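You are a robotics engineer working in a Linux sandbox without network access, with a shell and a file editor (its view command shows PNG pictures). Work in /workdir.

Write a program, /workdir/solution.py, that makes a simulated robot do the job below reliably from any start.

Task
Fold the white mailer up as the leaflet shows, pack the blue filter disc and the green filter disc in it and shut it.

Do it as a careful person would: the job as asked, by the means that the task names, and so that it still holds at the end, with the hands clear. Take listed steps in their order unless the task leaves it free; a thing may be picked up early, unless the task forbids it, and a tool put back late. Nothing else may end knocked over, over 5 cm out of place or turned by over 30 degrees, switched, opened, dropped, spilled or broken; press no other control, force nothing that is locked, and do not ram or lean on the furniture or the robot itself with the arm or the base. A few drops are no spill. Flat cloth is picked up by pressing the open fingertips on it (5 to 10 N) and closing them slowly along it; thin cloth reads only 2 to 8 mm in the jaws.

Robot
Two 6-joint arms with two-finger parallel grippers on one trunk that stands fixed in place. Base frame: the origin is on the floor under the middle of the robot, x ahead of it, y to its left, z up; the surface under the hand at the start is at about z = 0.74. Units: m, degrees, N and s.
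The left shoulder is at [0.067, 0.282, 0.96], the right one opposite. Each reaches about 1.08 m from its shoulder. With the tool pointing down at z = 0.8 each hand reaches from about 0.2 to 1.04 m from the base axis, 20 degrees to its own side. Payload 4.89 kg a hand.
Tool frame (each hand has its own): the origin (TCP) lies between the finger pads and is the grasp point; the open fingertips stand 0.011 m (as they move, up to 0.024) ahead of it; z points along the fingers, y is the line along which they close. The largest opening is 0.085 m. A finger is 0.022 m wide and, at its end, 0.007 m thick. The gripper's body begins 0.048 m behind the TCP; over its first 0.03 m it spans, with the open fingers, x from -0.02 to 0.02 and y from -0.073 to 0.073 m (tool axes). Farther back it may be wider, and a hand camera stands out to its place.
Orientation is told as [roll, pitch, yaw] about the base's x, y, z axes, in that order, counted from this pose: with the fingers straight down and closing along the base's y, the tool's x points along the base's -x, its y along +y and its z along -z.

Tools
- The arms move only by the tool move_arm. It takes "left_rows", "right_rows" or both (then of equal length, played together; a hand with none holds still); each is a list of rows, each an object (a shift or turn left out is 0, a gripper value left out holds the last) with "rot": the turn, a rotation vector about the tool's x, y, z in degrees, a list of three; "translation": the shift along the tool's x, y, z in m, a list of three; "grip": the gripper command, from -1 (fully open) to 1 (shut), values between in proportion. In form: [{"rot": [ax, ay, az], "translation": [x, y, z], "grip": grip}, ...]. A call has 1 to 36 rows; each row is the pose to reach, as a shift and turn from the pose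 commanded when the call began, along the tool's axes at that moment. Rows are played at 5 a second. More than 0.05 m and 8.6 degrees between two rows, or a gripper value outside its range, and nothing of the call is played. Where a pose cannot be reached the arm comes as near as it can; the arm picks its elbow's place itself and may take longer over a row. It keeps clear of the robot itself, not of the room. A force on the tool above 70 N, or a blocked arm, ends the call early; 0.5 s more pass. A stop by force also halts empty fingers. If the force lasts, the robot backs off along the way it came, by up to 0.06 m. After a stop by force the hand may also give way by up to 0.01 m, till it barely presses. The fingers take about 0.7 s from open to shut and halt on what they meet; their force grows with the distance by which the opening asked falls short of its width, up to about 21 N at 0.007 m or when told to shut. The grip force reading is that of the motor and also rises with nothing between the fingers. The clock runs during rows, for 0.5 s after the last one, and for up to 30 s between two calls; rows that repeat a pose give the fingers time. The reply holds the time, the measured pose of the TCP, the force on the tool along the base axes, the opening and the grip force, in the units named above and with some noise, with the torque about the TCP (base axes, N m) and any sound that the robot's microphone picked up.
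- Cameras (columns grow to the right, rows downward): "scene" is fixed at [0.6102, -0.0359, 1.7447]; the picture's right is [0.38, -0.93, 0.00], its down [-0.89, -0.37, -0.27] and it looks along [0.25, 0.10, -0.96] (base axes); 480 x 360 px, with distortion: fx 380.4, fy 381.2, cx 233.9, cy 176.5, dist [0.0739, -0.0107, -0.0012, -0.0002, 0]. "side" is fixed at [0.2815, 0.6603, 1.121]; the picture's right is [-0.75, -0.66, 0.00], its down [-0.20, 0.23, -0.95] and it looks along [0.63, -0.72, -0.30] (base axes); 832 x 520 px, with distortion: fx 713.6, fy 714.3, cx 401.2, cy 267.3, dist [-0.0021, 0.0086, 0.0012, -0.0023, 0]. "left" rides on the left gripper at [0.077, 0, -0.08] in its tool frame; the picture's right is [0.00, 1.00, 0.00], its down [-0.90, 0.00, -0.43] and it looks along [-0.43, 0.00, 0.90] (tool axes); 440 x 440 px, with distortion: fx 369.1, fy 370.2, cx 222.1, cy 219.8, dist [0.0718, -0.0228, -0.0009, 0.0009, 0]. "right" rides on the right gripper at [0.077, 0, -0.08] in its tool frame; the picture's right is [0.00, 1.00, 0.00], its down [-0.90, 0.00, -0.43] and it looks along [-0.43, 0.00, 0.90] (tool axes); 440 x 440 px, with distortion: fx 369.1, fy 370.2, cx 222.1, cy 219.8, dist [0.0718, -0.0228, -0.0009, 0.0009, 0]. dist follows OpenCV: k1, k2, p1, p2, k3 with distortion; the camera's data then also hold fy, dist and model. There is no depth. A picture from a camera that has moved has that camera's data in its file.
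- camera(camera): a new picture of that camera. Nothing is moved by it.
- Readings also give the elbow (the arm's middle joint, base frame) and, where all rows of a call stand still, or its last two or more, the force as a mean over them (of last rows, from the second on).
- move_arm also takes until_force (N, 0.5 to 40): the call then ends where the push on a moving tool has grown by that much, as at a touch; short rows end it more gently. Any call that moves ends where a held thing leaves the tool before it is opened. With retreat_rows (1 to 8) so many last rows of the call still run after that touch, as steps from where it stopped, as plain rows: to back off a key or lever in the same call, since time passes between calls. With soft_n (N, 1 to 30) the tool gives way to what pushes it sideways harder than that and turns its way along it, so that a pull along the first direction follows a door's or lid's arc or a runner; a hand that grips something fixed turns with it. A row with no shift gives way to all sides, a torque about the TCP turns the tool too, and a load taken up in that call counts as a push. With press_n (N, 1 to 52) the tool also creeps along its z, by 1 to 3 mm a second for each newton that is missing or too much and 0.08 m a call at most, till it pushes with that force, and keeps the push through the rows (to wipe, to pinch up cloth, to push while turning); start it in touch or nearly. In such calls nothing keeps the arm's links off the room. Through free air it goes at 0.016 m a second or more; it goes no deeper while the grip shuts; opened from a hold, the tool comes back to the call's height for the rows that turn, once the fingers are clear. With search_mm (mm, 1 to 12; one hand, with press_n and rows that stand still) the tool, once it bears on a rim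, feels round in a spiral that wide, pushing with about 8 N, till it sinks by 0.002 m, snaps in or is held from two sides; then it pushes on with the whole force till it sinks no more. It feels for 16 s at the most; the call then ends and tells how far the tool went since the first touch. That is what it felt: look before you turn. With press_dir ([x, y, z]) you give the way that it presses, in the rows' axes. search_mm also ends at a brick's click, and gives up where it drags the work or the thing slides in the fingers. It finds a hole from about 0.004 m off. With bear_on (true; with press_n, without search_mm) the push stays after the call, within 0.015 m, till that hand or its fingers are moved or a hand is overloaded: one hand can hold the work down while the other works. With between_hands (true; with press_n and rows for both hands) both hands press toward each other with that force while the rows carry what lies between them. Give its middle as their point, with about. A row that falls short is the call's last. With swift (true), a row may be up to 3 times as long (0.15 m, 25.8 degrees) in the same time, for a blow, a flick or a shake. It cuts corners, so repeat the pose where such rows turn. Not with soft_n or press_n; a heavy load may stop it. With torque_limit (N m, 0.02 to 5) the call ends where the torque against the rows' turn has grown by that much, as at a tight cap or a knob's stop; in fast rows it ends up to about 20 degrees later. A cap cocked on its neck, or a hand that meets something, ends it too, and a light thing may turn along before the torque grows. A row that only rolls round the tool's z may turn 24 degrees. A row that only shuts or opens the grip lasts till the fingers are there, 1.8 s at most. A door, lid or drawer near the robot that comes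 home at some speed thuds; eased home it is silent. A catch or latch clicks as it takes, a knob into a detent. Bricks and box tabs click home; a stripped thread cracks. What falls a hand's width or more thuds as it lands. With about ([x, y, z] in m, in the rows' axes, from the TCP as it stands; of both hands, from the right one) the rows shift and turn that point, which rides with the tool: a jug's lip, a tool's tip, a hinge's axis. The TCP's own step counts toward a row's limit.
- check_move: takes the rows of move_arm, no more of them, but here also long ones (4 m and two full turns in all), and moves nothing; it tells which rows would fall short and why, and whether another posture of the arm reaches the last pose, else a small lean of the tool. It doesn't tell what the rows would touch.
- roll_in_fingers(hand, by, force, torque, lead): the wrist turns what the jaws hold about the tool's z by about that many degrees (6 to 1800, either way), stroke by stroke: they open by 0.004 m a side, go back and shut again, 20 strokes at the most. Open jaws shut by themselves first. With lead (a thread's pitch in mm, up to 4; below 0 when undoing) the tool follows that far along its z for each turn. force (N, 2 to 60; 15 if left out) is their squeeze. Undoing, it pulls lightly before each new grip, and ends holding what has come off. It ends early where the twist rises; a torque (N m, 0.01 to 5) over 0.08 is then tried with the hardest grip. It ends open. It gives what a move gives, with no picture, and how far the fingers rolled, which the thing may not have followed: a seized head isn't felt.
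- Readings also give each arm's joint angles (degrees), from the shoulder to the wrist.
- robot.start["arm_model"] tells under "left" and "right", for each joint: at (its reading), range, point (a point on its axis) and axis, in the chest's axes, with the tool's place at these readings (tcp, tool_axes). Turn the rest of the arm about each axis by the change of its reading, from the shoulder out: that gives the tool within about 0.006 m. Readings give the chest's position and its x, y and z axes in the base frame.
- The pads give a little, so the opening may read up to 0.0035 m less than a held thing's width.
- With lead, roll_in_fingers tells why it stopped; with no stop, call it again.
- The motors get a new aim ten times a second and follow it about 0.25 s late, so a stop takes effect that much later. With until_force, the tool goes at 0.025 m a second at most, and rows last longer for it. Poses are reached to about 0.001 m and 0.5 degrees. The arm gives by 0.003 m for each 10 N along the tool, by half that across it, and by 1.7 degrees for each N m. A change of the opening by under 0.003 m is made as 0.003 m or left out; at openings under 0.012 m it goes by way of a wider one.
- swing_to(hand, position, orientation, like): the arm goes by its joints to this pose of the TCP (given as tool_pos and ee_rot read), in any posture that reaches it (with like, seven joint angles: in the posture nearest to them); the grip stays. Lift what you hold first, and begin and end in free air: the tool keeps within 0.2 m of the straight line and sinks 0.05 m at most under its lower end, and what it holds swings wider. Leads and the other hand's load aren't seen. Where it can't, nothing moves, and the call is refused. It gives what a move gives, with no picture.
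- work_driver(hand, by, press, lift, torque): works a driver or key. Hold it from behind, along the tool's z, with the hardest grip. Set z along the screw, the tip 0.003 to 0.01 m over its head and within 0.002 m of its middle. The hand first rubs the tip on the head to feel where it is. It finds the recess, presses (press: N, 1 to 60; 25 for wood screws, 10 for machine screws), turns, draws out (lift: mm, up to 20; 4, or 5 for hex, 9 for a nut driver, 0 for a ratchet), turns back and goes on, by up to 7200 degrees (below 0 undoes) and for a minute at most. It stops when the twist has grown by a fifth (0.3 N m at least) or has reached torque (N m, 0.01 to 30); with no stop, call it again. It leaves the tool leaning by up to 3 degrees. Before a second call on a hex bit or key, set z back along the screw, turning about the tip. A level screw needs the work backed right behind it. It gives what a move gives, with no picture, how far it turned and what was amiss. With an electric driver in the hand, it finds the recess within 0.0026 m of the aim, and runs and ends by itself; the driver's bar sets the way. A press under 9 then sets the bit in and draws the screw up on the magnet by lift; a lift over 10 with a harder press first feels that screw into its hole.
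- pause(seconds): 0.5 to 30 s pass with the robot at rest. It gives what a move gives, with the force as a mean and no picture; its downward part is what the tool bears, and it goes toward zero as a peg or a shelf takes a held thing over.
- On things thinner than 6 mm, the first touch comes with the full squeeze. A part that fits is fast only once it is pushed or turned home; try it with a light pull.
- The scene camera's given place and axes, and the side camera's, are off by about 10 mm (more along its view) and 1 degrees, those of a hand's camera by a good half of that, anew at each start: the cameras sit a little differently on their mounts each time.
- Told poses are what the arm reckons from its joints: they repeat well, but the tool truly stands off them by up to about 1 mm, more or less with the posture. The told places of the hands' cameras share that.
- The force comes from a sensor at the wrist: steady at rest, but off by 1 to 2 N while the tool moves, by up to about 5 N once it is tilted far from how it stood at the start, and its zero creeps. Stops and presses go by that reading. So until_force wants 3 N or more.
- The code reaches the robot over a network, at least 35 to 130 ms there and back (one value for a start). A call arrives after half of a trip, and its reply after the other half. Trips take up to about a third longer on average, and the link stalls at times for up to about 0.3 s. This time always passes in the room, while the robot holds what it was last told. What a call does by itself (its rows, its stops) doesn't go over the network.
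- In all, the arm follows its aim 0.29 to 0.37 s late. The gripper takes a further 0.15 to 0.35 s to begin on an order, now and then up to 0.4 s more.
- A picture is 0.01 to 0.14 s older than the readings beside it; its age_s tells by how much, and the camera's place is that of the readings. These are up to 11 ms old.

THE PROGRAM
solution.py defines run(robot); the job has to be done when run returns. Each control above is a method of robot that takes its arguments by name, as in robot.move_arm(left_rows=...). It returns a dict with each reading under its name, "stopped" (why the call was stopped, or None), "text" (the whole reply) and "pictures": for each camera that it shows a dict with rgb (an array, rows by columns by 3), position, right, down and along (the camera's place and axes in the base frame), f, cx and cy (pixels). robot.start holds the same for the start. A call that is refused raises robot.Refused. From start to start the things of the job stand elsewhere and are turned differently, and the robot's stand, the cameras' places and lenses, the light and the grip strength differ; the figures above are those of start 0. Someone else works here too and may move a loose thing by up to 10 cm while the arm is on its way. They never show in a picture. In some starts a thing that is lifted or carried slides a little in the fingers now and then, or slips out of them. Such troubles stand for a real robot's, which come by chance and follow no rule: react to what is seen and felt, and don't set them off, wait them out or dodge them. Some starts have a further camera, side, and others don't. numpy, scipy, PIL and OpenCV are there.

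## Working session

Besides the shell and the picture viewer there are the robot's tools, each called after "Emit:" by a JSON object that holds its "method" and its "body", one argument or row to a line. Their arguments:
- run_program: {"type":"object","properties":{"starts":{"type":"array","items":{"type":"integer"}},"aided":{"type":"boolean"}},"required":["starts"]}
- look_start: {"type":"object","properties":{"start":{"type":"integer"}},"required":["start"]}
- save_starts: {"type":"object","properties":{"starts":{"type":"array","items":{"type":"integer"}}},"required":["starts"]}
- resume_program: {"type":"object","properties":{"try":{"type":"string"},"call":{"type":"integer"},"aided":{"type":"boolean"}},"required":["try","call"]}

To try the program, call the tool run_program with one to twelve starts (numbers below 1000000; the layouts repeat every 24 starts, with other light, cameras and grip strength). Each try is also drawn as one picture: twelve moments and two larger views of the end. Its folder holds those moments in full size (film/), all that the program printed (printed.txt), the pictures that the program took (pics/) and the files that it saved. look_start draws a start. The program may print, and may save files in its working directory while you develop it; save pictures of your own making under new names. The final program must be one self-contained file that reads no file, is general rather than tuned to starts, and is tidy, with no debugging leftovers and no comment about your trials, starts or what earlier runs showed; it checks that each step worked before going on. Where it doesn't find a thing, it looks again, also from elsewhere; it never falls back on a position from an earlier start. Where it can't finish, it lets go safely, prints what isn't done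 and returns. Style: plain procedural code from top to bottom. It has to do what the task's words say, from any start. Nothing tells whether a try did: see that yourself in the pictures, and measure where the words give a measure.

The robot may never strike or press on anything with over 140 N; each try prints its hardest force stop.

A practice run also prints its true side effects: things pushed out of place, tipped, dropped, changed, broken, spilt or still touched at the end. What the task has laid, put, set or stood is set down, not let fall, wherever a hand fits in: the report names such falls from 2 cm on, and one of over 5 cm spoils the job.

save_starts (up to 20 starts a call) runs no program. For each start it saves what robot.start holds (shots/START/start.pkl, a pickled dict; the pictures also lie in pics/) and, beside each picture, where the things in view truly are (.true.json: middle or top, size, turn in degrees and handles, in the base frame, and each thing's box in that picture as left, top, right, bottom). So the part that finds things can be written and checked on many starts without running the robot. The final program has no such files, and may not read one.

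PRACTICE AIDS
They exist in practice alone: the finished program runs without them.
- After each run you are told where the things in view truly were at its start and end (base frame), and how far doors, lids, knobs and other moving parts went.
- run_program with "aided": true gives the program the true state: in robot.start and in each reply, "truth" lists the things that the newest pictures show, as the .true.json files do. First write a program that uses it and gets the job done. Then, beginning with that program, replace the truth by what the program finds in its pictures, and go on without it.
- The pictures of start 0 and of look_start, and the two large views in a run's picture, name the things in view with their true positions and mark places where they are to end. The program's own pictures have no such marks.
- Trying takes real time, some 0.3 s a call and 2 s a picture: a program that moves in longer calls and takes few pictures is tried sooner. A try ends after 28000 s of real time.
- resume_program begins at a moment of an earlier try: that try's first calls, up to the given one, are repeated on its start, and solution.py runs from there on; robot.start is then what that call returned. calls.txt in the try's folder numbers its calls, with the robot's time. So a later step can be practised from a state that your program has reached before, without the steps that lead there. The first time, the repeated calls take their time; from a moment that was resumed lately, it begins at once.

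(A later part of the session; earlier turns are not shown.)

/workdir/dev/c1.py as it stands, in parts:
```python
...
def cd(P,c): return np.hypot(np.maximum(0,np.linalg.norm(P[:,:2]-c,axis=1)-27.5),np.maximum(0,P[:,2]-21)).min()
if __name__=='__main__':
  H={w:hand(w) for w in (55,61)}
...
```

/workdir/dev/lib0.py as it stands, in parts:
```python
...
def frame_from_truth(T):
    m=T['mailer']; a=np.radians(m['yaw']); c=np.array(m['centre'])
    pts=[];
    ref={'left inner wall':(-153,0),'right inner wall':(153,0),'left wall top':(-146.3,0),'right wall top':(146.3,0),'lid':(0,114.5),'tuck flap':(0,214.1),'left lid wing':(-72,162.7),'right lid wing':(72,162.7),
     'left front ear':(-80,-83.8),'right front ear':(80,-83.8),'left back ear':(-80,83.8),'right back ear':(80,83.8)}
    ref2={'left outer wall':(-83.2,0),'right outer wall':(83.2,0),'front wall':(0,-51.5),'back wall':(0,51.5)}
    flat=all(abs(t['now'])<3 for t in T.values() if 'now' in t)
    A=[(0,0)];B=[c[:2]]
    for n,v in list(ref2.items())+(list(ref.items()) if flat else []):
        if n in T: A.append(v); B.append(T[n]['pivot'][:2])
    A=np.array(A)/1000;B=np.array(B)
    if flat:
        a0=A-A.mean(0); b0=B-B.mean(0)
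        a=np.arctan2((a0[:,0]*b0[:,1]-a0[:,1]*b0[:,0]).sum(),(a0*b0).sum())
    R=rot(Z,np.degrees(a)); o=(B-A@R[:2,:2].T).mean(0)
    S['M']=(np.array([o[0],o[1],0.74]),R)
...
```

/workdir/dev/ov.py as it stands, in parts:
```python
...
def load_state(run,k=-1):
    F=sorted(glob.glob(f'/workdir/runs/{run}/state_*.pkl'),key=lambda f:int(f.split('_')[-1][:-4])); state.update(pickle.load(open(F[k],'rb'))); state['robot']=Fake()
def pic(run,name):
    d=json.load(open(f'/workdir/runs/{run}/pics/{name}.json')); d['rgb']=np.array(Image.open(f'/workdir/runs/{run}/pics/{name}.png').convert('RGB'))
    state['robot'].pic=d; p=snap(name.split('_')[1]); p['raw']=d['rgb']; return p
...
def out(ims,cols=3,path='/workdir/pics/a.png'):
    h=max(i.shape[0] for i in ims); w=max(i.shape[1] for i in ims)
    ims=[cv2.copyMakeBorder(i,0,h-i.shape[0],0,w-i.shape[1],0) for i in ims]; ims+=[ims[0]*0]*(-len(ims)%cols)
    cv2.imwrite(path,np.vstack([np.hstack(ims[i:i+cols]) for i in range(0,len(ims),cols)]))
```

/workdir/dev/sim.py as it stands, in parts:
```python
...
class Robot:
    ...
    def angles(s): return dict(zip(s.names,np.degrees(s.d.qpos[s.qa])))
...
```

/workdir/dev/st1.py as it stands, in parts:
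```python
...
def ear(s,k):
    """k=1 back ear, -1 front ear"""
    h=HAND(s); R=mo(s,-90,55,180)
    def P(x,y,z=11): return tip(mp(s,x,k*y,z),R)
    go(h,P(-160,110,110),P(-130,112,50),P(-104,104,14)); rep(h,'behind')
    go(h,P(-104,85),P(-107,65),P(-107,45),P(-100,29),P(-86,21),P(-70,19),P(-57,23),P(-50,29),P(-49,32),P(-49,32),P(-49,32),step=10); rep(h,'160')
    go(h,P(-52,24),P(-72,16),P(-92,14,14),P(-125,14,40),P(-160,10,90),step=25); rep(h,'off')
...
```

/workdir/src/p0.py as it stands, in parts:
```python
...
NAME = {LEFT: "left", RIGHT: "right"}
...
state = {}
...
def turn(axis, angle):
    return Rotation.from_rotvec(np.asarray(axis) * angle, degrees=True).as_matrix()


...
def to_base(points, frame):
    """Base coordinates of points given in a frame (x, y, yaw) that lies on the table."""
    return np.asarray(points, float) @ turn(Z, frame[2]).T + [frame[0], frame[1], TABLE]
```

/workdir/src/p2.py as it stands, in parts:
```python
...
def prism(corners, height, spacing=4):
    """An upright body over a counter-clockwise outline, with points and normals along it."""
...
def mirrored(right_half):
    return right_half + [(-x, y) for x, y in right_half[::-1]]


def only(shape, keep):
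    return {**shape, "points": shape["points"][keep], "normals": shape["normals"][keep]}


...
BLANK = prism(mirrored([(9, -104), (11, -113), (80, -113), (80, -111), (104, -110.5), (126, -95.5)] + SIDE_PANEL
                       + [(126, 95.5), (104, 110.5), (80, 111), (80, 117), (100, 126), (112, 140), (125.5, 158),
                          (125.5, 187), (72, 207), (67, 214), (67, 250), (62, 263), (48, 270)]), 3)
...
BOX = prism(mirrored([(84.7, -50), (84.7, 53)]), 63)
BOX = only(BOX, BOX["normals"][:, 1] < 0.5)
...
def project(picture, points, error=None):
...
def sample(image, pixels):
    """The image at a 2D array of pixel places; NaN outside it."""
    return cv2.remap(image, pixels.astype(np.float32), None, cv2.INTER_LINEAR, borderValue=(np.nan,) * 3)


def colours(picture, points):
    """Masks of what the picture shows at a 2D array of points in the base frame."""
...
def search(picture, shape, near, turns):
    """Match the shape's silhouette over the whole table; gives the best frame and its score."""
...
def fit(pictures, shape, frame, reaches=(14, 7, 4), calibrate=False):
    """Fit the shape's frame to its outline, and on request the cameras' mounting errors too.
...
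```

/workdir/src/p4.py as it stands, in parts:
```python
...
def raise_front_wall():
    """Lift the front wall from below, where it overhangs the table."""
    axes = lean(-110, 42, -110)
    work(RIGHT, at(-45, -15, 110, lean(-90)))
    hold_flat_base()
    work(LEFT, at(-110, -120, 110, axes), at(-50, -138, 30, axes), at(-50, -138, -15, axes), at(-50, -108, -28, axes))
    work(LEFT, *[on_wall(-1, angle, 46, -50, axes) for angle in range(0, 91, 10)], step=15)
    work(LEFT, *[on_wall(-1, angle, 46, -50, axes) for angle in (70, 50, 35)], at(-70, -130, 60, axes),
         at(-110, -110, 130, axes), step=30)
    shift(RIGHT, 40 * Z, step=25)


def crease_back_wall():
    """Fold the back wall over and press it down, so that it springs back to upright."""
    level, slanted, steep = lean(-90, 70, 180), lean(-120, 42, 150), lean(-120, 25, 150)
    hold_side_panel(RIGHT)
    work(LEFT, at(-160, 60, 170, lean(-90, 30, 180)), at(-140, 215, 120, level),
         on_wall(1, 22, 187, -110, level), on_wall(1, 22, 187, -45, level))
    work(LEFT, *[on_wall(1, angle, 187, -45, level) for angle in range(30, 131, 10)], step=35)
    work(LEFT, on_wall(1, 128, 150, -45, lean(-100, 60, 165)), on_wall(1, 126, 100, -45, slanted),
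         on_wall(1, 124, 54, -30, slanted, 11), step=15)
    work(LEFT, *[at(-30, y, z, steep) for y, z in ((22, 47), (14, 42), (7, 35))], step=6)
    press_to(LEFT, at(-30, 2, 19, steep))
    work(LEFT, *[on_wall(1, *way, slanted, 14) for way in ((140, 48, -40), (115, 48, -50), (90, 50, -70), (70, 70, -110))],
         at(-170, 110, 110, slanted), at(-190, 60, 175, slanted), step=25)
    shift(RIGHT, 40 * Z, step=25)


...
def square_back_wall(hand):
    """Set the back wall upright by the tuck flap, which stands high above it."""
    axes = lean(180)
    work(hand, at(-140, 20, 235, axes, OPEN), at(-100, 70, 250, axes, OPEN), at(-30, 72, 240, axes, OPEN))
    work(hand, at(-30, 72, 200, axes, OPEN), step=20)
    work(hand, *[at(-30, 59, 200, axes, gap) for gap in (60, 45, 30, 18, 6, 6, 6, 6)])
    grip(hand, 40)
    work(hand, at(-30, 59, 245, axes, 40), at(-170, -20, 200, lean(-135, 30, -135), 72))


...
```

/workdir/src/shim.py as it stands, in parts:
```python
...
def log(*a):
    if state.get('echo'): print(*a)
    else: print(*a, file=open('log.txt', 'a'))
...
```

```bash
cd /workdir/dev; grep -n "^EAR\|^WING\|^def rect\|^def mx" sim.py; grep -E "look:664" ../runs/033_start129/log.txt | cut -c1-30 | tr '\n' ';'; ls ../runs/033_start129/pics/*left.png | xargs -n1 basename | tr '\n' ' '; cat > /tmp/v.py <<'E'
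exec(open('/workdir/dev/ov.py').read())
import os
run='033_start129'
L=sorted(f[:-4] for f in os.listdir(f'/workdir/runs/{run}/pics') if f.endswith('left.png'))
R=set(f[:3] for f in os.listdir(f'/workdir/runs/{run}/pics') if f.endswith('right.png'))
L=[l for l in L if '%03d'%(int(l[:3])+1) in R][-11:]
print(L)
out([cv2.imread(f'/workdir/runs/{run}/pics/{l}.png') for l in L],4)
E
python /tmp/v.py
```

```text
6:def rect(x0,x1,y0,y1): return [(x0,y0),(x1,y0),(x1,y1),(x0,y1)]
7:def mx(p,s): return [(s*x,y) for x,y in p]
8:EAR=[(80,54),(122,54),(126,58),(126,95.5),(104,110.5),(80,111)]
9:WING=[(72,116),(80,117),(100,126),(112,140),(125.5,158),(125.5,187),(72,207)]
58 look:664 t86 L[-139 -9 234];70 look:664 t110 L[-140 -9 235;86 look:664 t144 L[-140 -9 235;101 look:664 t173 L[-140 -9 23;116 look:664 t209 L[-140 -9 23;131 look:664 t245 L[-141 -9 23;187 look:664 t349 L[-140 -10 2;208 look:664 t385 L[-140 -11 2;227 look:664 t417 L[-139 -11 2;243 look:664 t453 L[-139 -10 2;274 look:664 t528 L[-140 -10 2;000_left.png 003_left.png 007_left.png 010_left.png 014_left.png 028_left.png 031_left.png 048_left.png 054_left.png 072_left.png 088_left.png 108_left.png 126_left.png 144_left.png 162_left.png 224_left.png 230_left.png 232_left.png 247_left.png 268_left.png 285_left.png 319_left.png ['072_left', '088_left', '108_left', '126_left', '144_left', '162_left', '224_left', '247_left', '268_left', '285_left', '319_left']
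```

View /workdir/pics/a.png

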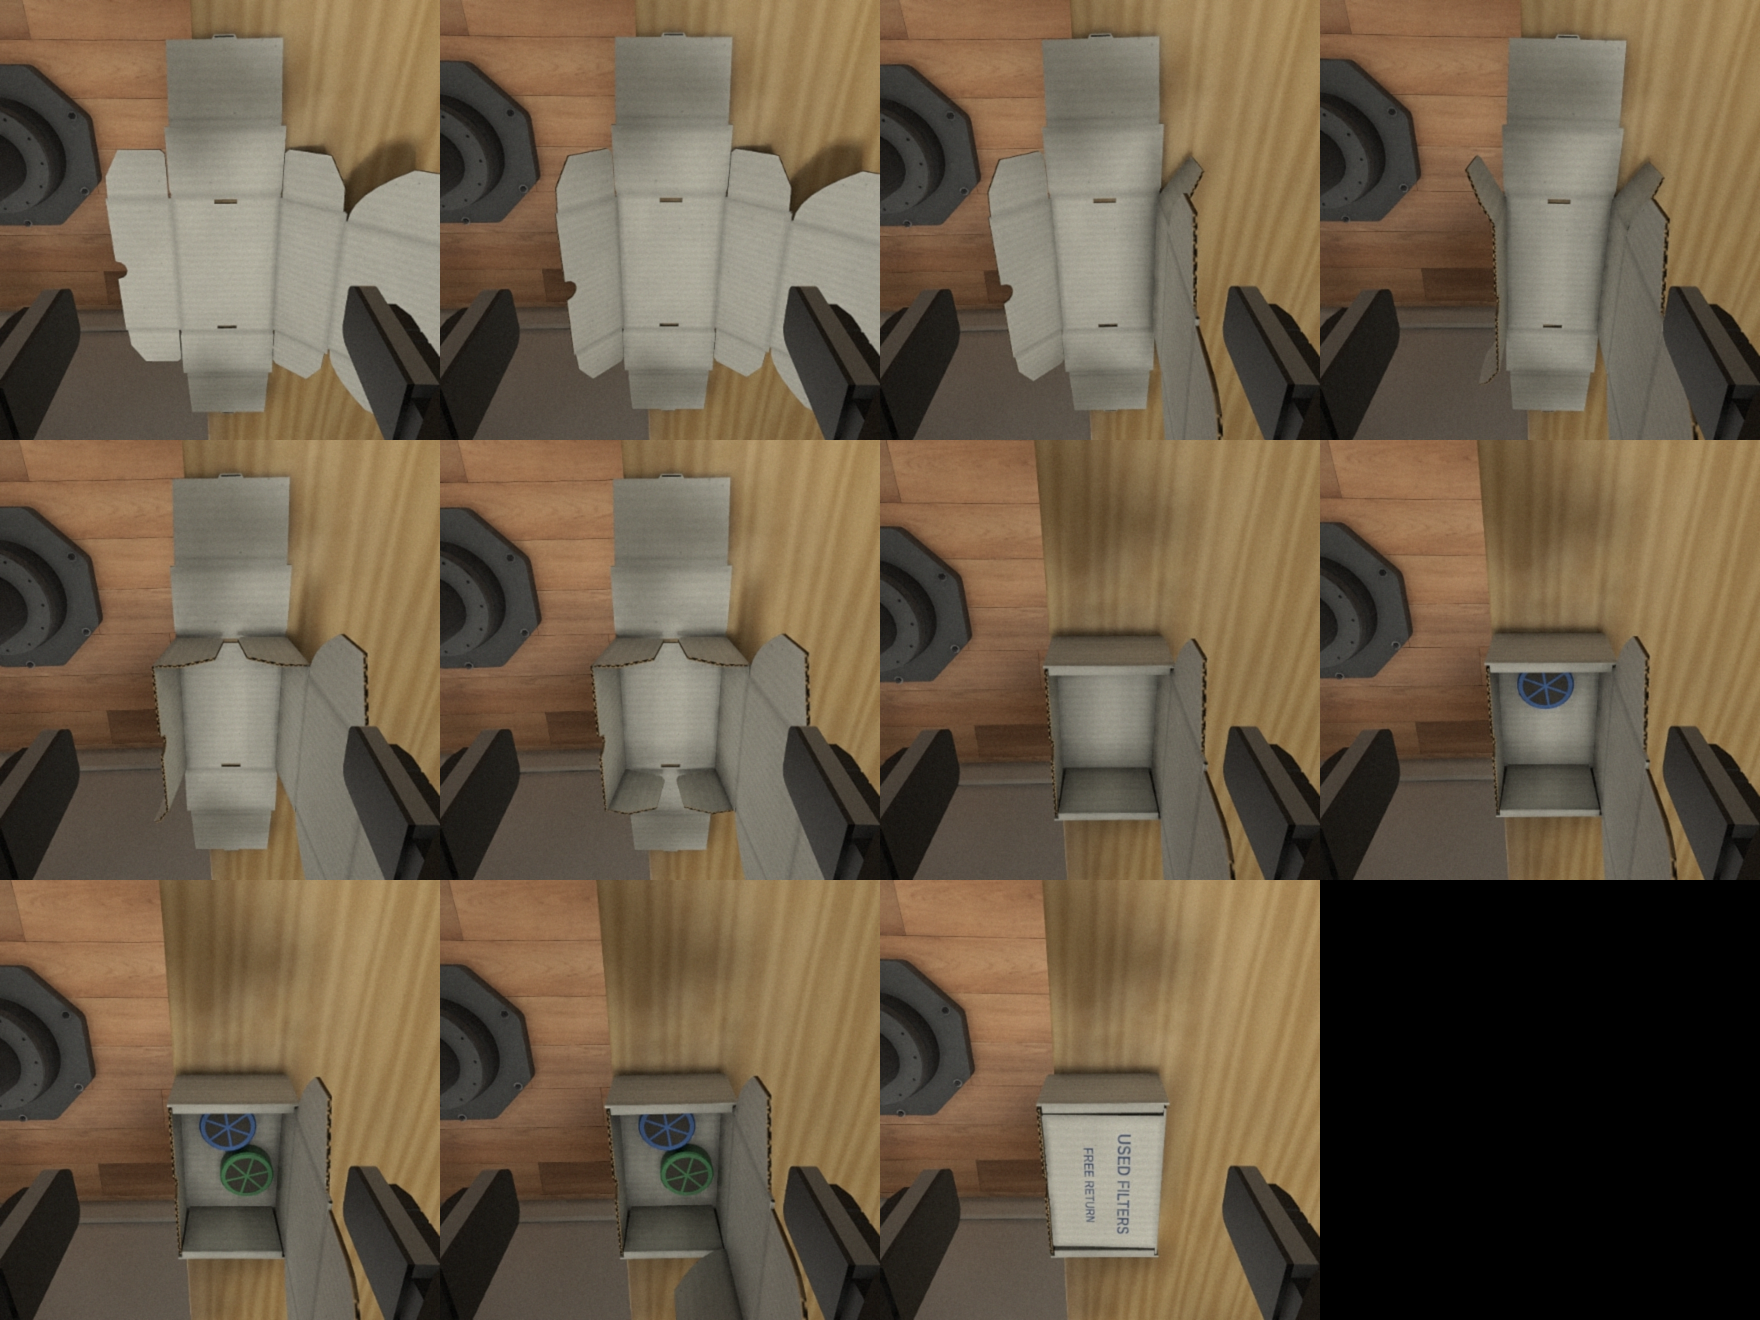

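```bash
cd /workdir/dev; cat > a1.py <<'E'
exec(open('/workdir/dev/ov.py').read())
import os,re,time
def part(x, y):
    px, py = BLANK["points"][:, :2].T
    return only(BLANK, (px > min(x)) & (px < max(x)) & (py > min(y)) & (py < max(y)))
LID = prism(mirrored([(72, 114.5), (72, 214.1)]), 3)
PANELS = {"front wall": (None, -51.5 * Y, -X, part((-130, 130), (-53, -120))),
          "back wall": (None, 51.5 * Y, X, part((-130, 130), (53, 280))),
          "lid": ("back wall", 114.5 * Y, X, only(LID, LID["normals"][:, 1] > -0.5)),
          "tuck flap": ("lid", 214.1 * Y, X, part((-70, 70), (216, 280)))}
for side, name in NAME.items():
    PANELS[name + " front ear"] = ("front wall", 80 * side * X, -side * Y, part((82 * side, 130 * side), (-53, -120)))
    PANELS[name + " back ear"] = ("back wall", 80 * side * X, -side * Y, part((82 * side, 130 * side), (53, 112)))
    PANELS[name + " wing"] = ("lid", 72 * side * X, -side * Y, part((82 * side, 130 * side), (116, 210)))

def folded(name, points):
    while name:
        parent, hinge, axis, _ = PANELS[name]
        points = (points - hinge - 1.5 * Z) @ turn(axis, state["angle"].get(name, 0)).T + hinge + 1.5 * Z
        name = parent
    return to_base(points, state["frame"])
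CAP=float(sys.argv[1]) if len(sys.argv)>1 else 0.3
W=float(sys.argv[2]) if len(sys.argv)>2 else 2
def edge_strength(picture, name):
    shape = PANELS[name][3]
    points = shape["points"] + 1.5 * Z
    pixels = project(picture, folded(name, points))
    across = (project(picture, folded(name, points + np.cross(Z, shape["normals"]))) - pixels) @ [[0, -1], [1, 0]]
    across /= np.linalg.norm(across, axis=1)[:, None] + 1e-9
    lines = np.log(sample(picture["rgb"], pixels[:, None] + np.arange(-W-1, W+1.5)[:, None] * across[:, None]))
    return np.nan_to_num(np.minimum(abs(lines[:, 2:] - lines[:, :-2]).max((1, 2)), CAP)).mean()/CAP

def bend(pictures, name, angles=range(-44, 131, 2)):
    scores = []
    for state["angle"][name] in angles:
        scores.append(sum(edge_strength(p, name) for p in pictures)/len(pictures))
    scores=np.array(scores); angles=np.array(angles); b=scores.argmax()
    state["angle"][name] = angles[b]
    far=np.where(abs(angles-angles[b])>20,scores,0)
    return '%d(%.2f/%.2f@%d)'%(angles[b],scores[b],far.max(),angles[far.argmax()])
def looks(run):
    P=os.listdir(f'/workdir/runs/{run}/pics')
    L=sorted(f[:-4] for f in P if f.endswith('left.png')); R=set(f[:3] for f in P if f.endswith('right.png'))
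    L=[l for l in L if '%03d'%(int(l[:3])+1) in R][-11:]
    F=[np.array(list(map(float,re.search(r'\[(.*?)\]',l).group(1).split()))) for l in open(f'/workdir/runs/{run}/log.txt') if l.startswith('   fit look')]
    return [([pic(run,l),pic(run,'%03d_right'%(int(l[:3])+1))],f) for l,f in zip(L,F)]
if __name__=='__main__':
  for run in ['032_start1','032_start2','032_start5','032_start14']+['033_start%d'%s for s in (27,44,54,79,104,129,179)]:
    load_state(run); K=looks(run); state['angle']={}; o=[]
    t=time.time()
    for k,names in ((0,['back wall','front wall']),(1,['front wall','back wall']),(2,['back wall','front wall']),(3,['front wall','left front ear','left back ear']),(4,['left front ear','left back ear','right front ear']),(5,['right front ear','right back ear']),
                    (8,['lid','right wing','tuck flap']),(9,['right wing','left wing']),(10,['lid'])):
        P,state['frame']=K[k]
        if k==8: state['angle'].update({'back wall':90})
        o.append('|%d '%k+' '.join(''.join(w[0] for w in n.split()).upper()+bend(P,n) for n in names))
    print(run[4:],' '.join(o),'%.1f'%(time.time()-t))
E
python a1.py
```

```text
start1 |0 BW36(0.48/0.28@102) FW0(0.95/0.55@22) |1 FW40(0.91/0.51@-6) BW36(0.46/0.31@102) |2 BW92(0.39/0.24@-40) FW38(0.90/0.53@-4) |3 FW90(0.63/0.28@62) LFE-38(0.94/0.39@-16) LBE6(0.42/0.36@-42) |4 LFE92(0.73/0.32@70) LBE86(0.72/0.43@8) RFE-44(0.55/0.28@4) |5 RFE84(0.76/0.42@106) RBE84(0.79/0.47@6) |8 L90(0.80/0.50@68) RW42(0.57/0.57@112) TF78(0.94/0.47@130) |9 RW42(0.56/0.53@112) LW112(0.74/0.55@32) |10 L94(1.00/0.56@72) 0.8
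start2 |0 BW34(0.43/0.29@102) FW0(0.96/0.56@22) |1 FW40(0.99/0.52@-8) BW34(0.42/0.29@102) |2 BW102(0.38/0.21@-42) FW40(0.98/0.55@0) |3 FW94(0.72/0.30@62) LFE-42(0.86/0.51@0) LBE0(0.82/0.25@-44) |4 LFE86(0.72/0.49@108) LBE0(0.68/0.67@80) RFE2(0.35/0.28@-44) |5 RFE92(0.62/0.33@114) RBE0(0.75/0.57@80) |8 L88(0.83/0.51@66) RW32(0.55/0.49@104) TF80(0.97/0.42@130) |9 RW32(0.52/0.45@124) LW110(0.69/0.61@42) |10 L92(1.00/0.52@70) 0.8
start5 |0 BW38(0.52/0.33@100) FW2(0.94/0.61@24) |1 FW38(0.93/0.55@-8) BW38(0.49/0.34@100) |2 BW100(0.39/0.25@-38) FW40(0.92/0.56@-2) |3 FW92(0.71/0.31@62) LFE-38(0.94/0.63@2) LBE2(0.68/0.28@-22) |4 LFE82(0.83/0.56@4) LBE78(0.69/0.56@0) RFE-44(0.49/0.32@4) |5 RFE86(0.77/0.47@108) RBE2(0.74/0.62@88) |8 L88(0.80/0.49@66) RW40(0.59/0.52@106) TF80(0.95/0.47@130) |9 RW44(0.57/0.57@106) LW110(0.68/0.66@44) |10 L94(1.00/0.54@66) 0.9
start14 |0 BW34(0.46/0.28@102) FW2(0.95/0.56@24) |1 FW42(0.91/0.51@-8) BW34(0.46/0.28@-30) |2 BW92(0.37/0.24@-28) FW40(0.90/0.50@-6) |3 FW94(0.75/0.24@62) LFE-42(0.88/0.45@-4) LBE4(0.43/0.31@-34) |4 LFE82(0.62/0.45@2) LBE82(0.73/0.39@8) RFE4(0.52/0.28@-44) |5 RFE84(0.61/0.56@4) RBE86(0.73/0.39@-20) |8 L92(0.77/0.52@70) RW114(0.54/0.44@38) TF76(0.91/0.55@126) |9 RW116(0.58/0.43@40) LW112(0.72/0.44@34) |10 L94(0.99/0.53@72) 0.9
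start27 |0 BW38(0.49/0.33@100) FW2(0.99/0.59@24) |1 FW40(0.99/0.55@-6) BW36(0.48/0.30@102) |2 BW100(0.35/0.21@-34) FW40(0.98/0.55@0) |3 FW92(0.69/0.30@62) LFE-40(0.88/0.50@2) LBE2(0.91/0.31@-20) |4 LFE84(0.77/0.46@106) LBE2(0.78/0.62@80) RFE-44(0.37/0.31@2) |5 RFE86(0.73/0.40@108) RBE2(0.67/0.59@84) |8 L90(0.84/0.56@68) RW104(0.68/0.59@40) TF76(0.96/0.49@130) |9 RW102(0.66/0.58@44) LW112(0.73/0.62@42) |10 L92(1.00/0.54@70) 0.9
start44 |0 BW38(0.49/0.29@100) FW0(0.95/0.58@22) |1 FW40(0.94/0.54@-8) BW36(0.47/0.30@102) |2 BW90(0.36/0.22@-32) FW40(0.93/0.53@-4) |3 FW92(0.65/0.30@62) LFE-40(0.88/0.38@2) LBE6(0.37/0.34@-38) |4 LFE84(0.78/0.47@106) LBE86(0.87/0.40@8) RFE-44(0.51/0.32@2) |5 RFE86(0.72/0.41@108) RBE84(0.84/0.41@10) |8 L90(0.84/0.55@68) RW104(0.61/0.59@44) TF78(0.96/0.53@130) |9 RW104(0.63/0.56@44) LW112(0.73/0.60@38) |10 L94(1.00/0.57@72) 0.8
start54 |0 BW34(0.48/0.34@100) FW0(1.00/0.59@22) |1 FW40(1.00/0.55@-8) BW36(0.47/0.32@102) |2 BW102(0.34/0.20@-26) FW38(0.98/0.57@-2) |3 FW92(0.71/0.28@62) LFE-40(0.92/0.54@2) LBE0(0.86/0.33@-22) |4 LFE82(0.72/0.48@4) LBE0(0.61/0.60@82) RFE2(0.41/0.32@-44) |5 RFE86(0.72/0.41@108) RBE0(0.77/0.52@78) |8 L92(0.86/0.57@70) RW38(0.55/0.50@114) TF76(0.92/0.54@130) |9 RW38(0.50/0.48@116) LW114(0.74/0.59@38) |10 L94(1.00/0.55@72) 0.9
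start79 |0 BW36(0.49/0.30@100) FW0(0.97/0.57@22) |1 FW40(0.96/0.51@-6) BW34(0.47/0.30@102) |2 BW90(0.38/0.24@-32) FW40(0.96/0.54@-6) |3 FW90(0.66/0.29@62) LFE-40(1.00/0.41@-16) LBE4(0.44/0.38@-32) |4 LFE86(0.83/0.46@108) LBE84(0.81/0.42@8) RFE-44(0.58/0.27@4) |5 RFE84(0.80/0.50@106) RBE84(0.82/0.43@-22) |8 L90(0.84/0.53@68) RW38(0.59/0.59@114) TF78(0.94/0.58@130) |9 RW114(0.56/0.55@44) LW112(0.76/0.62@40) |10 L90(1.00/0.52@68) 0.8
start104 |0 BW38(0.49/0.28@102) FW-2(0.84/0.51@98) |1 FW38(0.87/0.52@-6) BW36(0.47/0.29@102) |2 BW90(0.37/0.21@-26) FW38(0.84/0.53@-4) |3 FW92(0.64/0.26@64) LFE-38(0.89/0.38@-16) LBE4(0.43/0.35@-40) |4 LFE84(0.67/0.38@106) LBE80(0.76/0.38@12) RFE4(0.36/0.24@-44) |5 RFE82(0.69/0.47@104) RBE84(0.77/0.38@12) |8 L88(0.77/0.51@66) RW44(0.57/0.49@110) TF80(0.96/0.46@130) |9 RW44(0.55/0.49@110) LW100(0.65/0.59@32) |10 L94(1.00/0.53@72) 0.9
start129 |0 BW38(0.51/0.30@100) FW2(1.00/0.64@24) |1 FW42(0.96/0.57@-8) BW36(0.50/0.30@102) |2 BW90(0.39/0.24@-32) FW40(0.96/0.55@-4) |3 FW86(0.63/0.28@60) LFE-32(0.93/0.36@-10) LBE6(0.37/0.35@-40) |4 LFE86(0.81/0.33@108) LBE84(0.76/0.42@10) RFE-40(0.48/0.29@4) |5 RFE84(0.80/0.39@106) RBE82(0.82/0.45@10) |8 L88(0.80/0.50@66) RW44(0.60/0.57@112) TF80(0.96/0.50@130) |9 RW44(0.56/0.52@110) LW112(0.70/0.57@44) |10 L90(1.00/0.53@12) 0.9
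start179 |0 BW36(0.51/0.28@100) FW-2(0.85/0.54@98) |1 FW40(0.98/0.54@-8) BW36(0.49/0.26@-30) |2 BW90(0.36/0.22@-32) FW38(0.97/0.55@-6) |3 FW92(0.69/0.28@62) LFE-42(0.96/0.42@2) LBE4(0.37/0.34@-32) |4 LFE82(0.68/0.49@104) LBE84(0.76/0.44@10) RFE-44(0.38/0.35@2) |5 RFE84(0.67/0.39@106) RBE82(0.79/0.39@4) |8 L88(0.80/0.47@66) RW42(0.56/0.53@110) TF82(0.94/0.48@130) |9 RW110(0.53/0.52@42) LW114(0.66/0.57@34) |10 L94(1.00/0.55@72) 0.9
```

```bash
cd /workdir/dev; cat > a2.py <<'E'
exec(open('/workdir/dev/a1.py').read().split("if __name__")[0])
def folded(name, points, angle, sway):
    while name:
        parent, hinge, axis, _ = PANELS[name]
        points = (points - hinge - 1.5 * Z) @ turn(axis, angle).T + hinge + 1.5 * Z
        name, angle, sway = parent, sway + (0 if parent == "lid" else 90), 0
    return to_base(points, state["frame"])
def edge_strength(picture, name, angle, sway):
    shape = PANELS[name][3]
    points = shape["points"] + 1.5 * Z
    pixels, ahead = project(picture, folded(name, np.stack([points, points + np.cross(Z, shape["normals"])]), angle, sway))
    across = (ahead - pixels) @ [[0, -1], [1, 0]]
    across /= np.linalg.norm(across, axis=1)[:, None] + 1e-9
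    lines = np.log(sample(picture["rgb"], pixels[:, None] + np.arange(-W-1, W+1.5)[:, None] * across[:, None]))
    return np.nan_to_num(np.minimum(abs(lines[:, 2:] - lines[:, :-2]).max((1, 2)), CAP)).mean()/CAP
def bend(pictures, name):
    angles=np.arange(-45, 131, 3)
    S=np.array([[sum(edge_strength(p, name, a, s) for p in pictures)/len(pictures) for s in ((-8,-4,0,4,8) if PANELS[name][0] else (0,))] for a in angles])
    scores=S.max(1); b=scores.argmax()
    far=np.where(abs(angles-angles[b])>25,scores,0)
    return '%d(%.0f/%.0f@%d)'%(angles[b],100*scores[b],100*far.max(),angles[far.argmax()])
def slit(P):
    o=[]
    for p,s in zip(P,(1,-1)):
        x,y=np.meshgrid(np.arange(68,80,.5)*s,np.arange(-40,-5,3))
        g=sample(p['rgb'],project(p,to_base(np.stack([x,y,0*x+65],-1),state['frame'])))[...,1]
        o.append('%.2f@%.0f'%(np.median(g.min(1)/np.minimum(g[:,0],g[:,-1])),np.median(68+.5*g.argmin(1))))
    return 'slit '+' '.join(o)
if __name__=='__main__':
  for run in ['032_start1','032_start2','032_start5','032_start14']+['033_start%d'%s for s in (27,44,54,79,104,129,179)]:
    load_state(run); K=looks(run); state['angle']={}; o=[]
    t=time.time()
    for k,names in ((3,['left front ear','left back ear']),(4,['left front ear','left back ear','right front ear']),(5,['right front ear','right back ear']),
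                    (8,['right wing','tuck flap']),(9,['right wing','left wing']),(10,[])):
        P,state['frame']=K[k]
        o.append('|%d '%k+' '.join(''.join(w[0] for w in n.split()).upper()+bend(P,n) for n in names)+(' '+slit(P) if k>8 else ''))
    print(run[9:],' '.join(o),'%.1f'%(time.time()-t))
E
python a2.py; python a2.py 0.5 1.5 | head -5
```

```text
1 |3 LFE-39(94/50@-12) LBE3(65/36@-45) |4 LFE90(79/42@0) LBE90(80/56@3) RFE-39(73/55@0) |5 RFE93(87/50@0) RBE90(93/58@3) |8 RW78(50/50@0) TF0(22/21@129) |9 RW90(68/41@117) LW72(52/51@108) slit 0.97@70 0.99@70 |10  slit 0.66@70 0.79@70 1.1
2 |3 LFE-42(86/54@-3) LBE3(59/34@-42) |4 LFE93(96/56@0) LBE87(98/50@0) RFE-39(78/55@0) |5 RFE90(81/41@0) RBE90(87/52@3) |8 RW0(57/47@75) TF129(22/21@99) |9 RW90(67/39@120) LW3(55/49@105) slit 0.98@70 0.99@70 |10  slit 0.77@70 0.68@70 1.1
5 |3 LFE-36(94/92@0) LBE3(50/36@-45) |4 LFE90(96/81@0) LBE87(97/50@-3) RFE-39(83/48@0) |5 RFE93(91/40@66) RBE93(92/57@3) |8 RW0(50/49@78) TF129(26/24@0) |9 RW93(76/39@120) LW111(55/54@69) slit 0.99@69 0.99@70 |10  slit 0.61@70 0.68@70 1.0
14 |3 LFE-39(90/48@-12) LBE3(62/30@-36) |4 LFE93(82/52@0) LBE90(82/53@3) RFE0(68/67@-42) |5 RFE90(77/61@0) RBE87(81/44@0) |8 RW0(53/46@117) TF0(23/19@126) |9 RW90(79/35@117) LW75(47/47@-3) slit 0.97@70 0.99@69 |10  slit 0.87@70 0.88@70 1.0
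27 |3 LFE-39(88/53@-3) LBE3(73/34@-33) |4 LFE90(97/57@0) LBE87(98/62@3) RFE-33(78/39@0) |5 RFE93(87/32@66) RBE90(93/50@3) |8 RW0(53/51@72) TF129(24/24@93) |9 RW93(68/41@123) LW111(53/51@6) slit 0.97@70 1.00@70 |10  slit 0.94@69 0.58@71 1.0
44 |3 LFE-39(87/51@-12) LBE3(66/36@-42) |4 LFE90(93/54@0) LBE90(94/53@3) RFE-39(88/54@0) |5 RFE93(89/48@0) RBE90(92/57@0) |8 RW0(51/50@78) TF93(22/22@129) |9 RW93(61/42@120) LW114(53/51@69) slit 0.98@69 0.99@70 |10  slit 0.88@70 0.68@70 1.0
54 |3 LFE-42(90/66@0) LBE3(61/36@-36) |4 LFE90(95/67@0) LBE93(100/50@0) RFE-33(69/47@0) |5 RFE90(90/35@63) RBE87(84/58@3) |8 RW-3(52/47@126) TF0(21/21@126) |9 RW93(72/38@120) LW0(60/47@69) slit 0.96@70 1.00@69 |10  slit 0.97@69 0.89@69 1.0
79 |3 LFE-36(100/48@-9) LBE3(70/38@-42) |4 LFE90(89/55@0) LBE90(90/60@3) RFE-39(82/51@0) |5 RFE93(89/41@0) RBE90(90/55@-18) |8 RW0(54/51@75) TF0(21/21@129) |9 RW93(75/41@120) LW0(53/49@69) slit 0.98@70 1.00@69 |10  slit 0.53@70 0.60@71 1.0
104 |3 LFE-36(89/52@0) LBE3(59/36@-33) |4 LFE90(84/61@0) LBE87(83/50@0) RFE0(69/58@-39) |5 RFE87(93/64@0) RBE90(93/52@3) |8 RW3(54/48@75) TF0(22/21@126) |9 RW93(76/42@66) LW0(51/48@66) slit 1.00@69 0.99@69 |10  slit 0.82@69 0.93@70 1.0
129 |3 LFE-33(92/48@0) LBE3(66/35@-42) |4 LFE90(86/48@0) LBE90(88/53@3) RFE-30(67/62@0) |5 RFE87(89/61@0) RBE87(94/61@3) |8 RW78(51/50@123) TF0(23/22@123) |9 RW93(68/40@129) LW108(54/50@66) slit 0.98@70 0.99@70 |10  slit 0.69@70 0.72@70 1.1
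179 |3 LFE-39(98/48@-12) LBE3(66/34@-33) |4 LFE90(90/60@0) LBE87(90/58@3) RFE-39(75/62@0) |5 RFE90(82/49@0) RBE87(88/46@0) |8 RW123(49/49@72) TF0(23/21@93) |9 RW87(73/39@114) LW-3(48/47@111) slit 0.98@70 0.98@70 |10  slit 0.91@70 0.93@70 1.1
1 |3 LFE-39(80/35@-12) LBE3(35/25@-39) |4 LFE90(57/24@0) LBE87(65/31@3) RFE-39(49/30@0) |5 RFE87(61/26@0) RBE90(61/36@0) |8 RW0(40/35@75) TF0(22/13@126) |9 RW87(53/26@117) LW0(39/39@66) slit 0.97@70 0.99@70 |10  slit 0.66@70 0.79@70 1.0
2 |3 LFE-39(72/33@0) LBE3(32/24@-36) |4 LFE90(69/40@0) LBE90(81/36@0) RFE-39(58/28@0) |5 RFE90(68/20@0) RBE90(68/32@0) |8 RW0(46/34@78) TF0(20/14@99) |9 RW90(53/23@126) LW3(43/37@66) slit 0.98@70 0.99@70 |10  slit 0.77@70 0.68@70 1.0
5 |3 LFE-36(77/75@0) LBE3(30/27@-45) |4 LFE87(81/79@0) LBE87(81/34@0) RFE-36(66/26@0) |5 RFE93(73/26@66) RBE93(71/33@3) |8 RW0(43/32@84) TF0(24/16@129) |9 RW93(65/27@120) LW0(44/43@69) slit 0.99@69 0.99@70 |10  slit 0.61@70 0.68@70 1.0
14 |3 LFE-39(72/30@-9) LBE3(34/22@-30) |4 LFE90(62/31@-3) LBE90(66/36@3) RFE0(47/46@-36) |5 RFE87(63/43@0) RBE87(62/26@0) |8 RW0(43/30@72) TF0(23/12@-33) |9 RW90(67/22@117) LW0(40/37@72) slit 0.97@70 0.99@69 |10  slit 0.87@70 0.88@70 1.0
27 |3 LFE-36(70/35@-3) LBE3(44/24@-33) |4 LFE90(76/43@0) LBE87(81/35@3) RFE-36(55/22@0) |5 RFE90(72/19@117) RBE90(77/30@0) |8 RW0(43/38@75) TF0(22/18@93) |9 RW93(50/26@120) LW-3(40/36@108) slit 0.97@70 1.00@70 |10  slit 0.94@69 0.58@71 1.0
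```

```bash
cd /workdir; cat dev/r6.py | head -30; grep -n "^== [678]" -B1 runs/033_start129/log.txt | cut -c1-100; ls runs/033_start129/*.pkl | xargs -n1 basename | tr '\n' ' '; sed -n '1,3p;140,146p;196,232p' runs/033_start129/calls.txt | cut -c1-90; grep -c "click" runs/03[23]_start*/log.txt | tr '\n' ' '; grep -h "click" runs/03[23]_start*/log.txt | awk '{print $2}' | sort | uniq -c
```

```text
def run(robot):
    begin(robot); T=truth(); frame_from_truth(T); S['edge']=get_frame()[0]-0.028
    S['edge']=.6206 if S['edge']>0.6 else .5704
    for i,f in enumerate(STEPS):
        if i>=5: log('STEP',i,S['last']['time']); f()
146-134 look:669 t248 L[-140 -11 222] F[-0 0 -0] w0.0 R[140 -10 222] F[-0 0 -1] w0.0 | off -1.4 -0.0
147:== 6 [603.2  69.6 -91. ] edge 570.4192456534588 off -1.4 -0.0 -0.4 t0 LBE=86 LFE=86 RBE=85 RFE=8
--
202-190 look:669 t351 L[-141 -9 222] F[-1 0 -0] w0.0 R[139 -10 222] F[-1 -0 -0] w0.0 | off -0.9 0.2 
203:== 7 [625.2 119.1 -89.8] edge 570.4192456534588 off -0.9 0.2 -0.2 t0 LFE=89 LIW=85 LOW=90 LWT=95
--
241-230 look:669 t419 L[-141 -11 222] F[-1 1 0] w0.0 R[139 -11 221] F[-1 -0 -0] w0.0 | off -0.9 0.3 
242:== 8 [625.  119.1 -89.9] edge 570.4192456534588 off -0.9 0.3 -0.1 t0 LFE=90 LIW=85 LOW=90 LWT=95
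state_104.pkl state_119.pkl state_134.pkl state_190.pkl state_230.pkl state_246.pkl state_279.pkl state_46.pkl state_61.pkl state_73.pkl state_89.pkl 1 0.1 s camera
2 2.3 s move_arm
3 2.4 s camera
140 259.7 s move_arm
141 261.4 s move_arm
142 263.9 s move_arm
143 266.8 s move_arm
144 268.6 s move_arm
145 270.9 s move_arm
146 275.2 s move_arm
196 359.5 s move_arm
197 361.0 s move_arm
198 363.3 s move_arm
199 364.2 s move_arm
200 369.3 s move_arm
201 371.4 s move_arm
202 372.2 s move_arm
203 373.9 s move_arm
204 374.8 s move_arm
205 377.5 s move_arm
206 379.6 s move_arm
207 381.3 s move_arm
208 385.0 s move_arm
209 385.1 s camera
210 385.1 s camera
211 387.1 s move_arm
212 390.1 s move_arm
213 393.0 s move_arm
214 393.1 s camera
215 394.7 s move_arm
216 394.8 s camera
217 395.7 s move_arm
218 397.2 s move_arm
219 399.7 s move_arm
220 400.6 s move_arm
221 406.1 s move_arm
222 407.9 s move_arm
223 408.8 s move_arm
224 410.3 s move_arm
225 411.4 s move_arm
226 412.8 s move_arm
227 416.7 s move_arm
228 416.8 s camera
229 416.9 s camera
230 418.6 s move_arm
231 422.3 s move_arm
232 423.9 s move_arm
runs/032_start1/log.txt:2 runs/032_start14/log.txt:2 runs/032_start2/log.txt:2 runs/032_start20/log.txt:0 runs/032_start3/log.txt:2 runs/032_start5/log.txt:2 runs/033_start104/log.txt:2 runs/033_start129/log.txt:2 runs/033_start154/log.txt:2 runs/033_start179/log.txt:2 runs/033_start27/log.txt:2 runs/033_start44/log.txt:2 runs/033_start54/log.txt:2 runs/033_start79/log.txt:2       1 roll_side_wall:839
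     15 roll_side_wall:842
     10 roll_side_wall:843
```

```bash
cd /workdir/dev; cat > a3.py <<'E'
exec(open('/workdir/dev/a1.py').read().split("if __name__")[0])
def slit(P):
    o=[]
    for p,s in zip(P,(1,-1)):
        x,y=np.meshgrid(np.arange(60,82,.5)*s,np.arange(-40,-5,3))
        g=sample(p['rgb'],project(p,to_base(np.stack([x,y,0*x+65],-1),state['frame'])))[...,1]
        o.append('%.2f@%.0f'%(np.median(g.min(1)/np.minimum(g[:,0],g[:,-1])),np.median(60+.5*g.argmin(1))))
    return 'slit '+' '.join(o)
def disc_in_box(pictures, colour):
    floor = np.stack(np.meshgrid(np.arange(-80, 81), np.arange(-55, 56), [21.0], indexing="ij"), -1)[:, :, 0]
    radius = np.hypot(*np.mgrid[-33:34, -33:34])
    rim, ring = (radius > 23) & (radius < 27.5), (radius > 29) & (radius < 33)
    mask = sum(np.float32(colours(p, to_base(floor, state["frame"]))[colour]) for p in pictures) / len(pictures)
    score = cv2.filter2D(mask, -1, np.float32(rim / rim.sum() - ring / ring.sum()), borderType=cv2.BORDER_CONSTANT)
    cell = np.unravel_index(score.argmax(), score.shape)
    return floor[cell][:2], round(float(score[cell]),2), round(float(mask.sum()))
for run in ['032_start1','032_start2','032_start5','032_start14']+['033_start%d'%s for s in (27,44,54,79,104,129,179)]:
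    load_state(run); K=looks(run); o=[]
    P,state['frame']=K[7]; f=state['frame']
    for p in P:
        r=fit([p],BOX,f); o.append('%s %d %.1f'%(r[0]-f,r[1],r[2]))
    o.append(disc_in_box(P,'green')[1:])
    P,state['frame']=K[8]; o+= [disc_in_box(P,c) for c in ('blue','green')]
    o.append([l for l in open(f'/workdir/runs/{run}/log.txt') if l.startswith('== 8')][0].split('blue')[1].strip())
    for k in (9,10):
        P,state['frame']=K[k]; o.append(slit(P))
    o.append(disc_in_box(P,'blue')[1:])
    print(run[9:],*[str(x).replace('array','') for x in o])
E
python a3.py
```

```text
1 [ 0.6 -0.4  0.4] 81 0.4 [-0.4  0.7  0.1] 70 0.5 (0.0, 0) (([-40.,  -1.]), 0.59, 1644) (([22., 16.]), 0.64, 2006) :-40,0,12 t0 green:20,16,12 t0 slit 0.96@70 1.00@60 slit 0.40@70 0.59@70 (0.02, 29)
2 [-0.2 -0.2  0.1] 85 0.4 [ 0.4  1.1 -0.4] 64 0.5 (0.0, 0) (([-38.,  -5.]), 0.59, 1604) (([22., 16.]), 0.66, 2016) :-38,-4,12 t0 green:20,15,12 t0 slit 0.96@70 1.00@60 slit 0.63@70 0.47@70 (0.01, 24)
5 [-0.3 -0.1 -0.2] 73 0.4 [ 0.3  0.4 -0.3] 63 0.5 (0.0, 0) (([-39.,   0.]), 0.61, 1608) (([21., 14.]), 0.66, 1967) :-40,0,12 t0 green:19,14,12 t0 slit 0.96@64 1.00@60 slit 0.33@70 0.37@70 (0.01, 27)
14 [-0.7  0.1 -0.3] 87 0.4 [ 0.4 -0.  -0.1] 78 0.5 (0.0, 0) (([-38.,  -2.]), 0.6, 1643) (([16., 13.]), 0.59, 2058) :-41,-2,12 t0 green:17,12,12 t0 slit 0.96@70 1.00@60 slit 0.50@70 0.60@70 (0.01, 8)
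27 [ 0.1 -0.3  0.4] 81 0.5 [ 0.3  0.5 -0.4] 53 0.5 (0.0, 0) (([-38.,  -8.]), 0.63, 1728) (([22., 17.]), 0.62, 2006) :-38,-8,12 t0 green:20,16,12 t0 slit 0.94@70 1.00@60 slit 0.69@69 0.41@71 (0.01, 19)
44 [ 0.2 -0.4  0.3] 80 0.5 [-0.1  1.  -0.2] 64 0.5 (0.0, 0) (([-38.,  -6.]), 0.6, 1572) (([21., 16.]), 0.66, 1962) :-39,-5,12 t0 green:20,16,12 t0 slit 0.95@69 1.00@60 slit 0.52@70 0.44@70 (0.0, 2)
54 [ 0.4 -0.2  0.5] 78 0.5 [-0.1  0.2 -0. ] 62 0.4 (0.0, 0) (([-38.,  -6.]), 0.6, 1712) (([23., 14.]), 0.6, 2048) :-39,-5,12 t0 green:20,14,12 t0 slit 0.92@70 1.00@60 slit 0.76@69 0.41@69 (0.0, 0)
79 [-0.  -0.5  0.2] 77 0.5 [ 0.3  0.7 -0.3] 67 0.5 (0.0, 0) (([-39.,  -5.]), 0.62, 1645) (([21., 13.]), 0.65, 2025) :-39,-5,12 t0 green:19,13,12 t0 slit 0.96@70 1.00@60 slit 0.39@70 0.47@71 (0.02, 36)
104 [0.4 0.3 0.2] 78 0.5 [-0.5 -0.3  0.3] 77 0.4 (0.0, 0) (([-38.,  -4.]), 0.58, 1709) (([23., 15.]), 0.61, 2052) :-40,-3,12 t0 green:20,14,12 t0 slit 0.98@63 1.00@60 slit 0.32@69 0.56@70 (0.01, 16)
129 [ 0.2 -2.2  0.3] 73 0.4 [ 0.2  0.4 -0.4] 77 0.5 (0.0, 0) (([-36.,  -4.]), 0.63, 1622) (([17., 15.]), 0.64, 2010) :-38,-3,12 t0 green:19,15,12 t0 slit 0.97@70 1.00@60 slit 0.48@70 0.53@70 (0.0, 2)
179 [-0.1 -0.1  0.1] 80 0.4 [ 0.3  0.1 -0.2] 70 0.5 (0.0, 0) (([-36., -11.]), 0.57, 1654) (([22., 16.]), 0.58, 2092) :-38,-10,12 t0 green:19,15,12 t0 slit 0.96@70 1.00@60 slit 0.59@70 0.55@70 (0.0, 3)
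```

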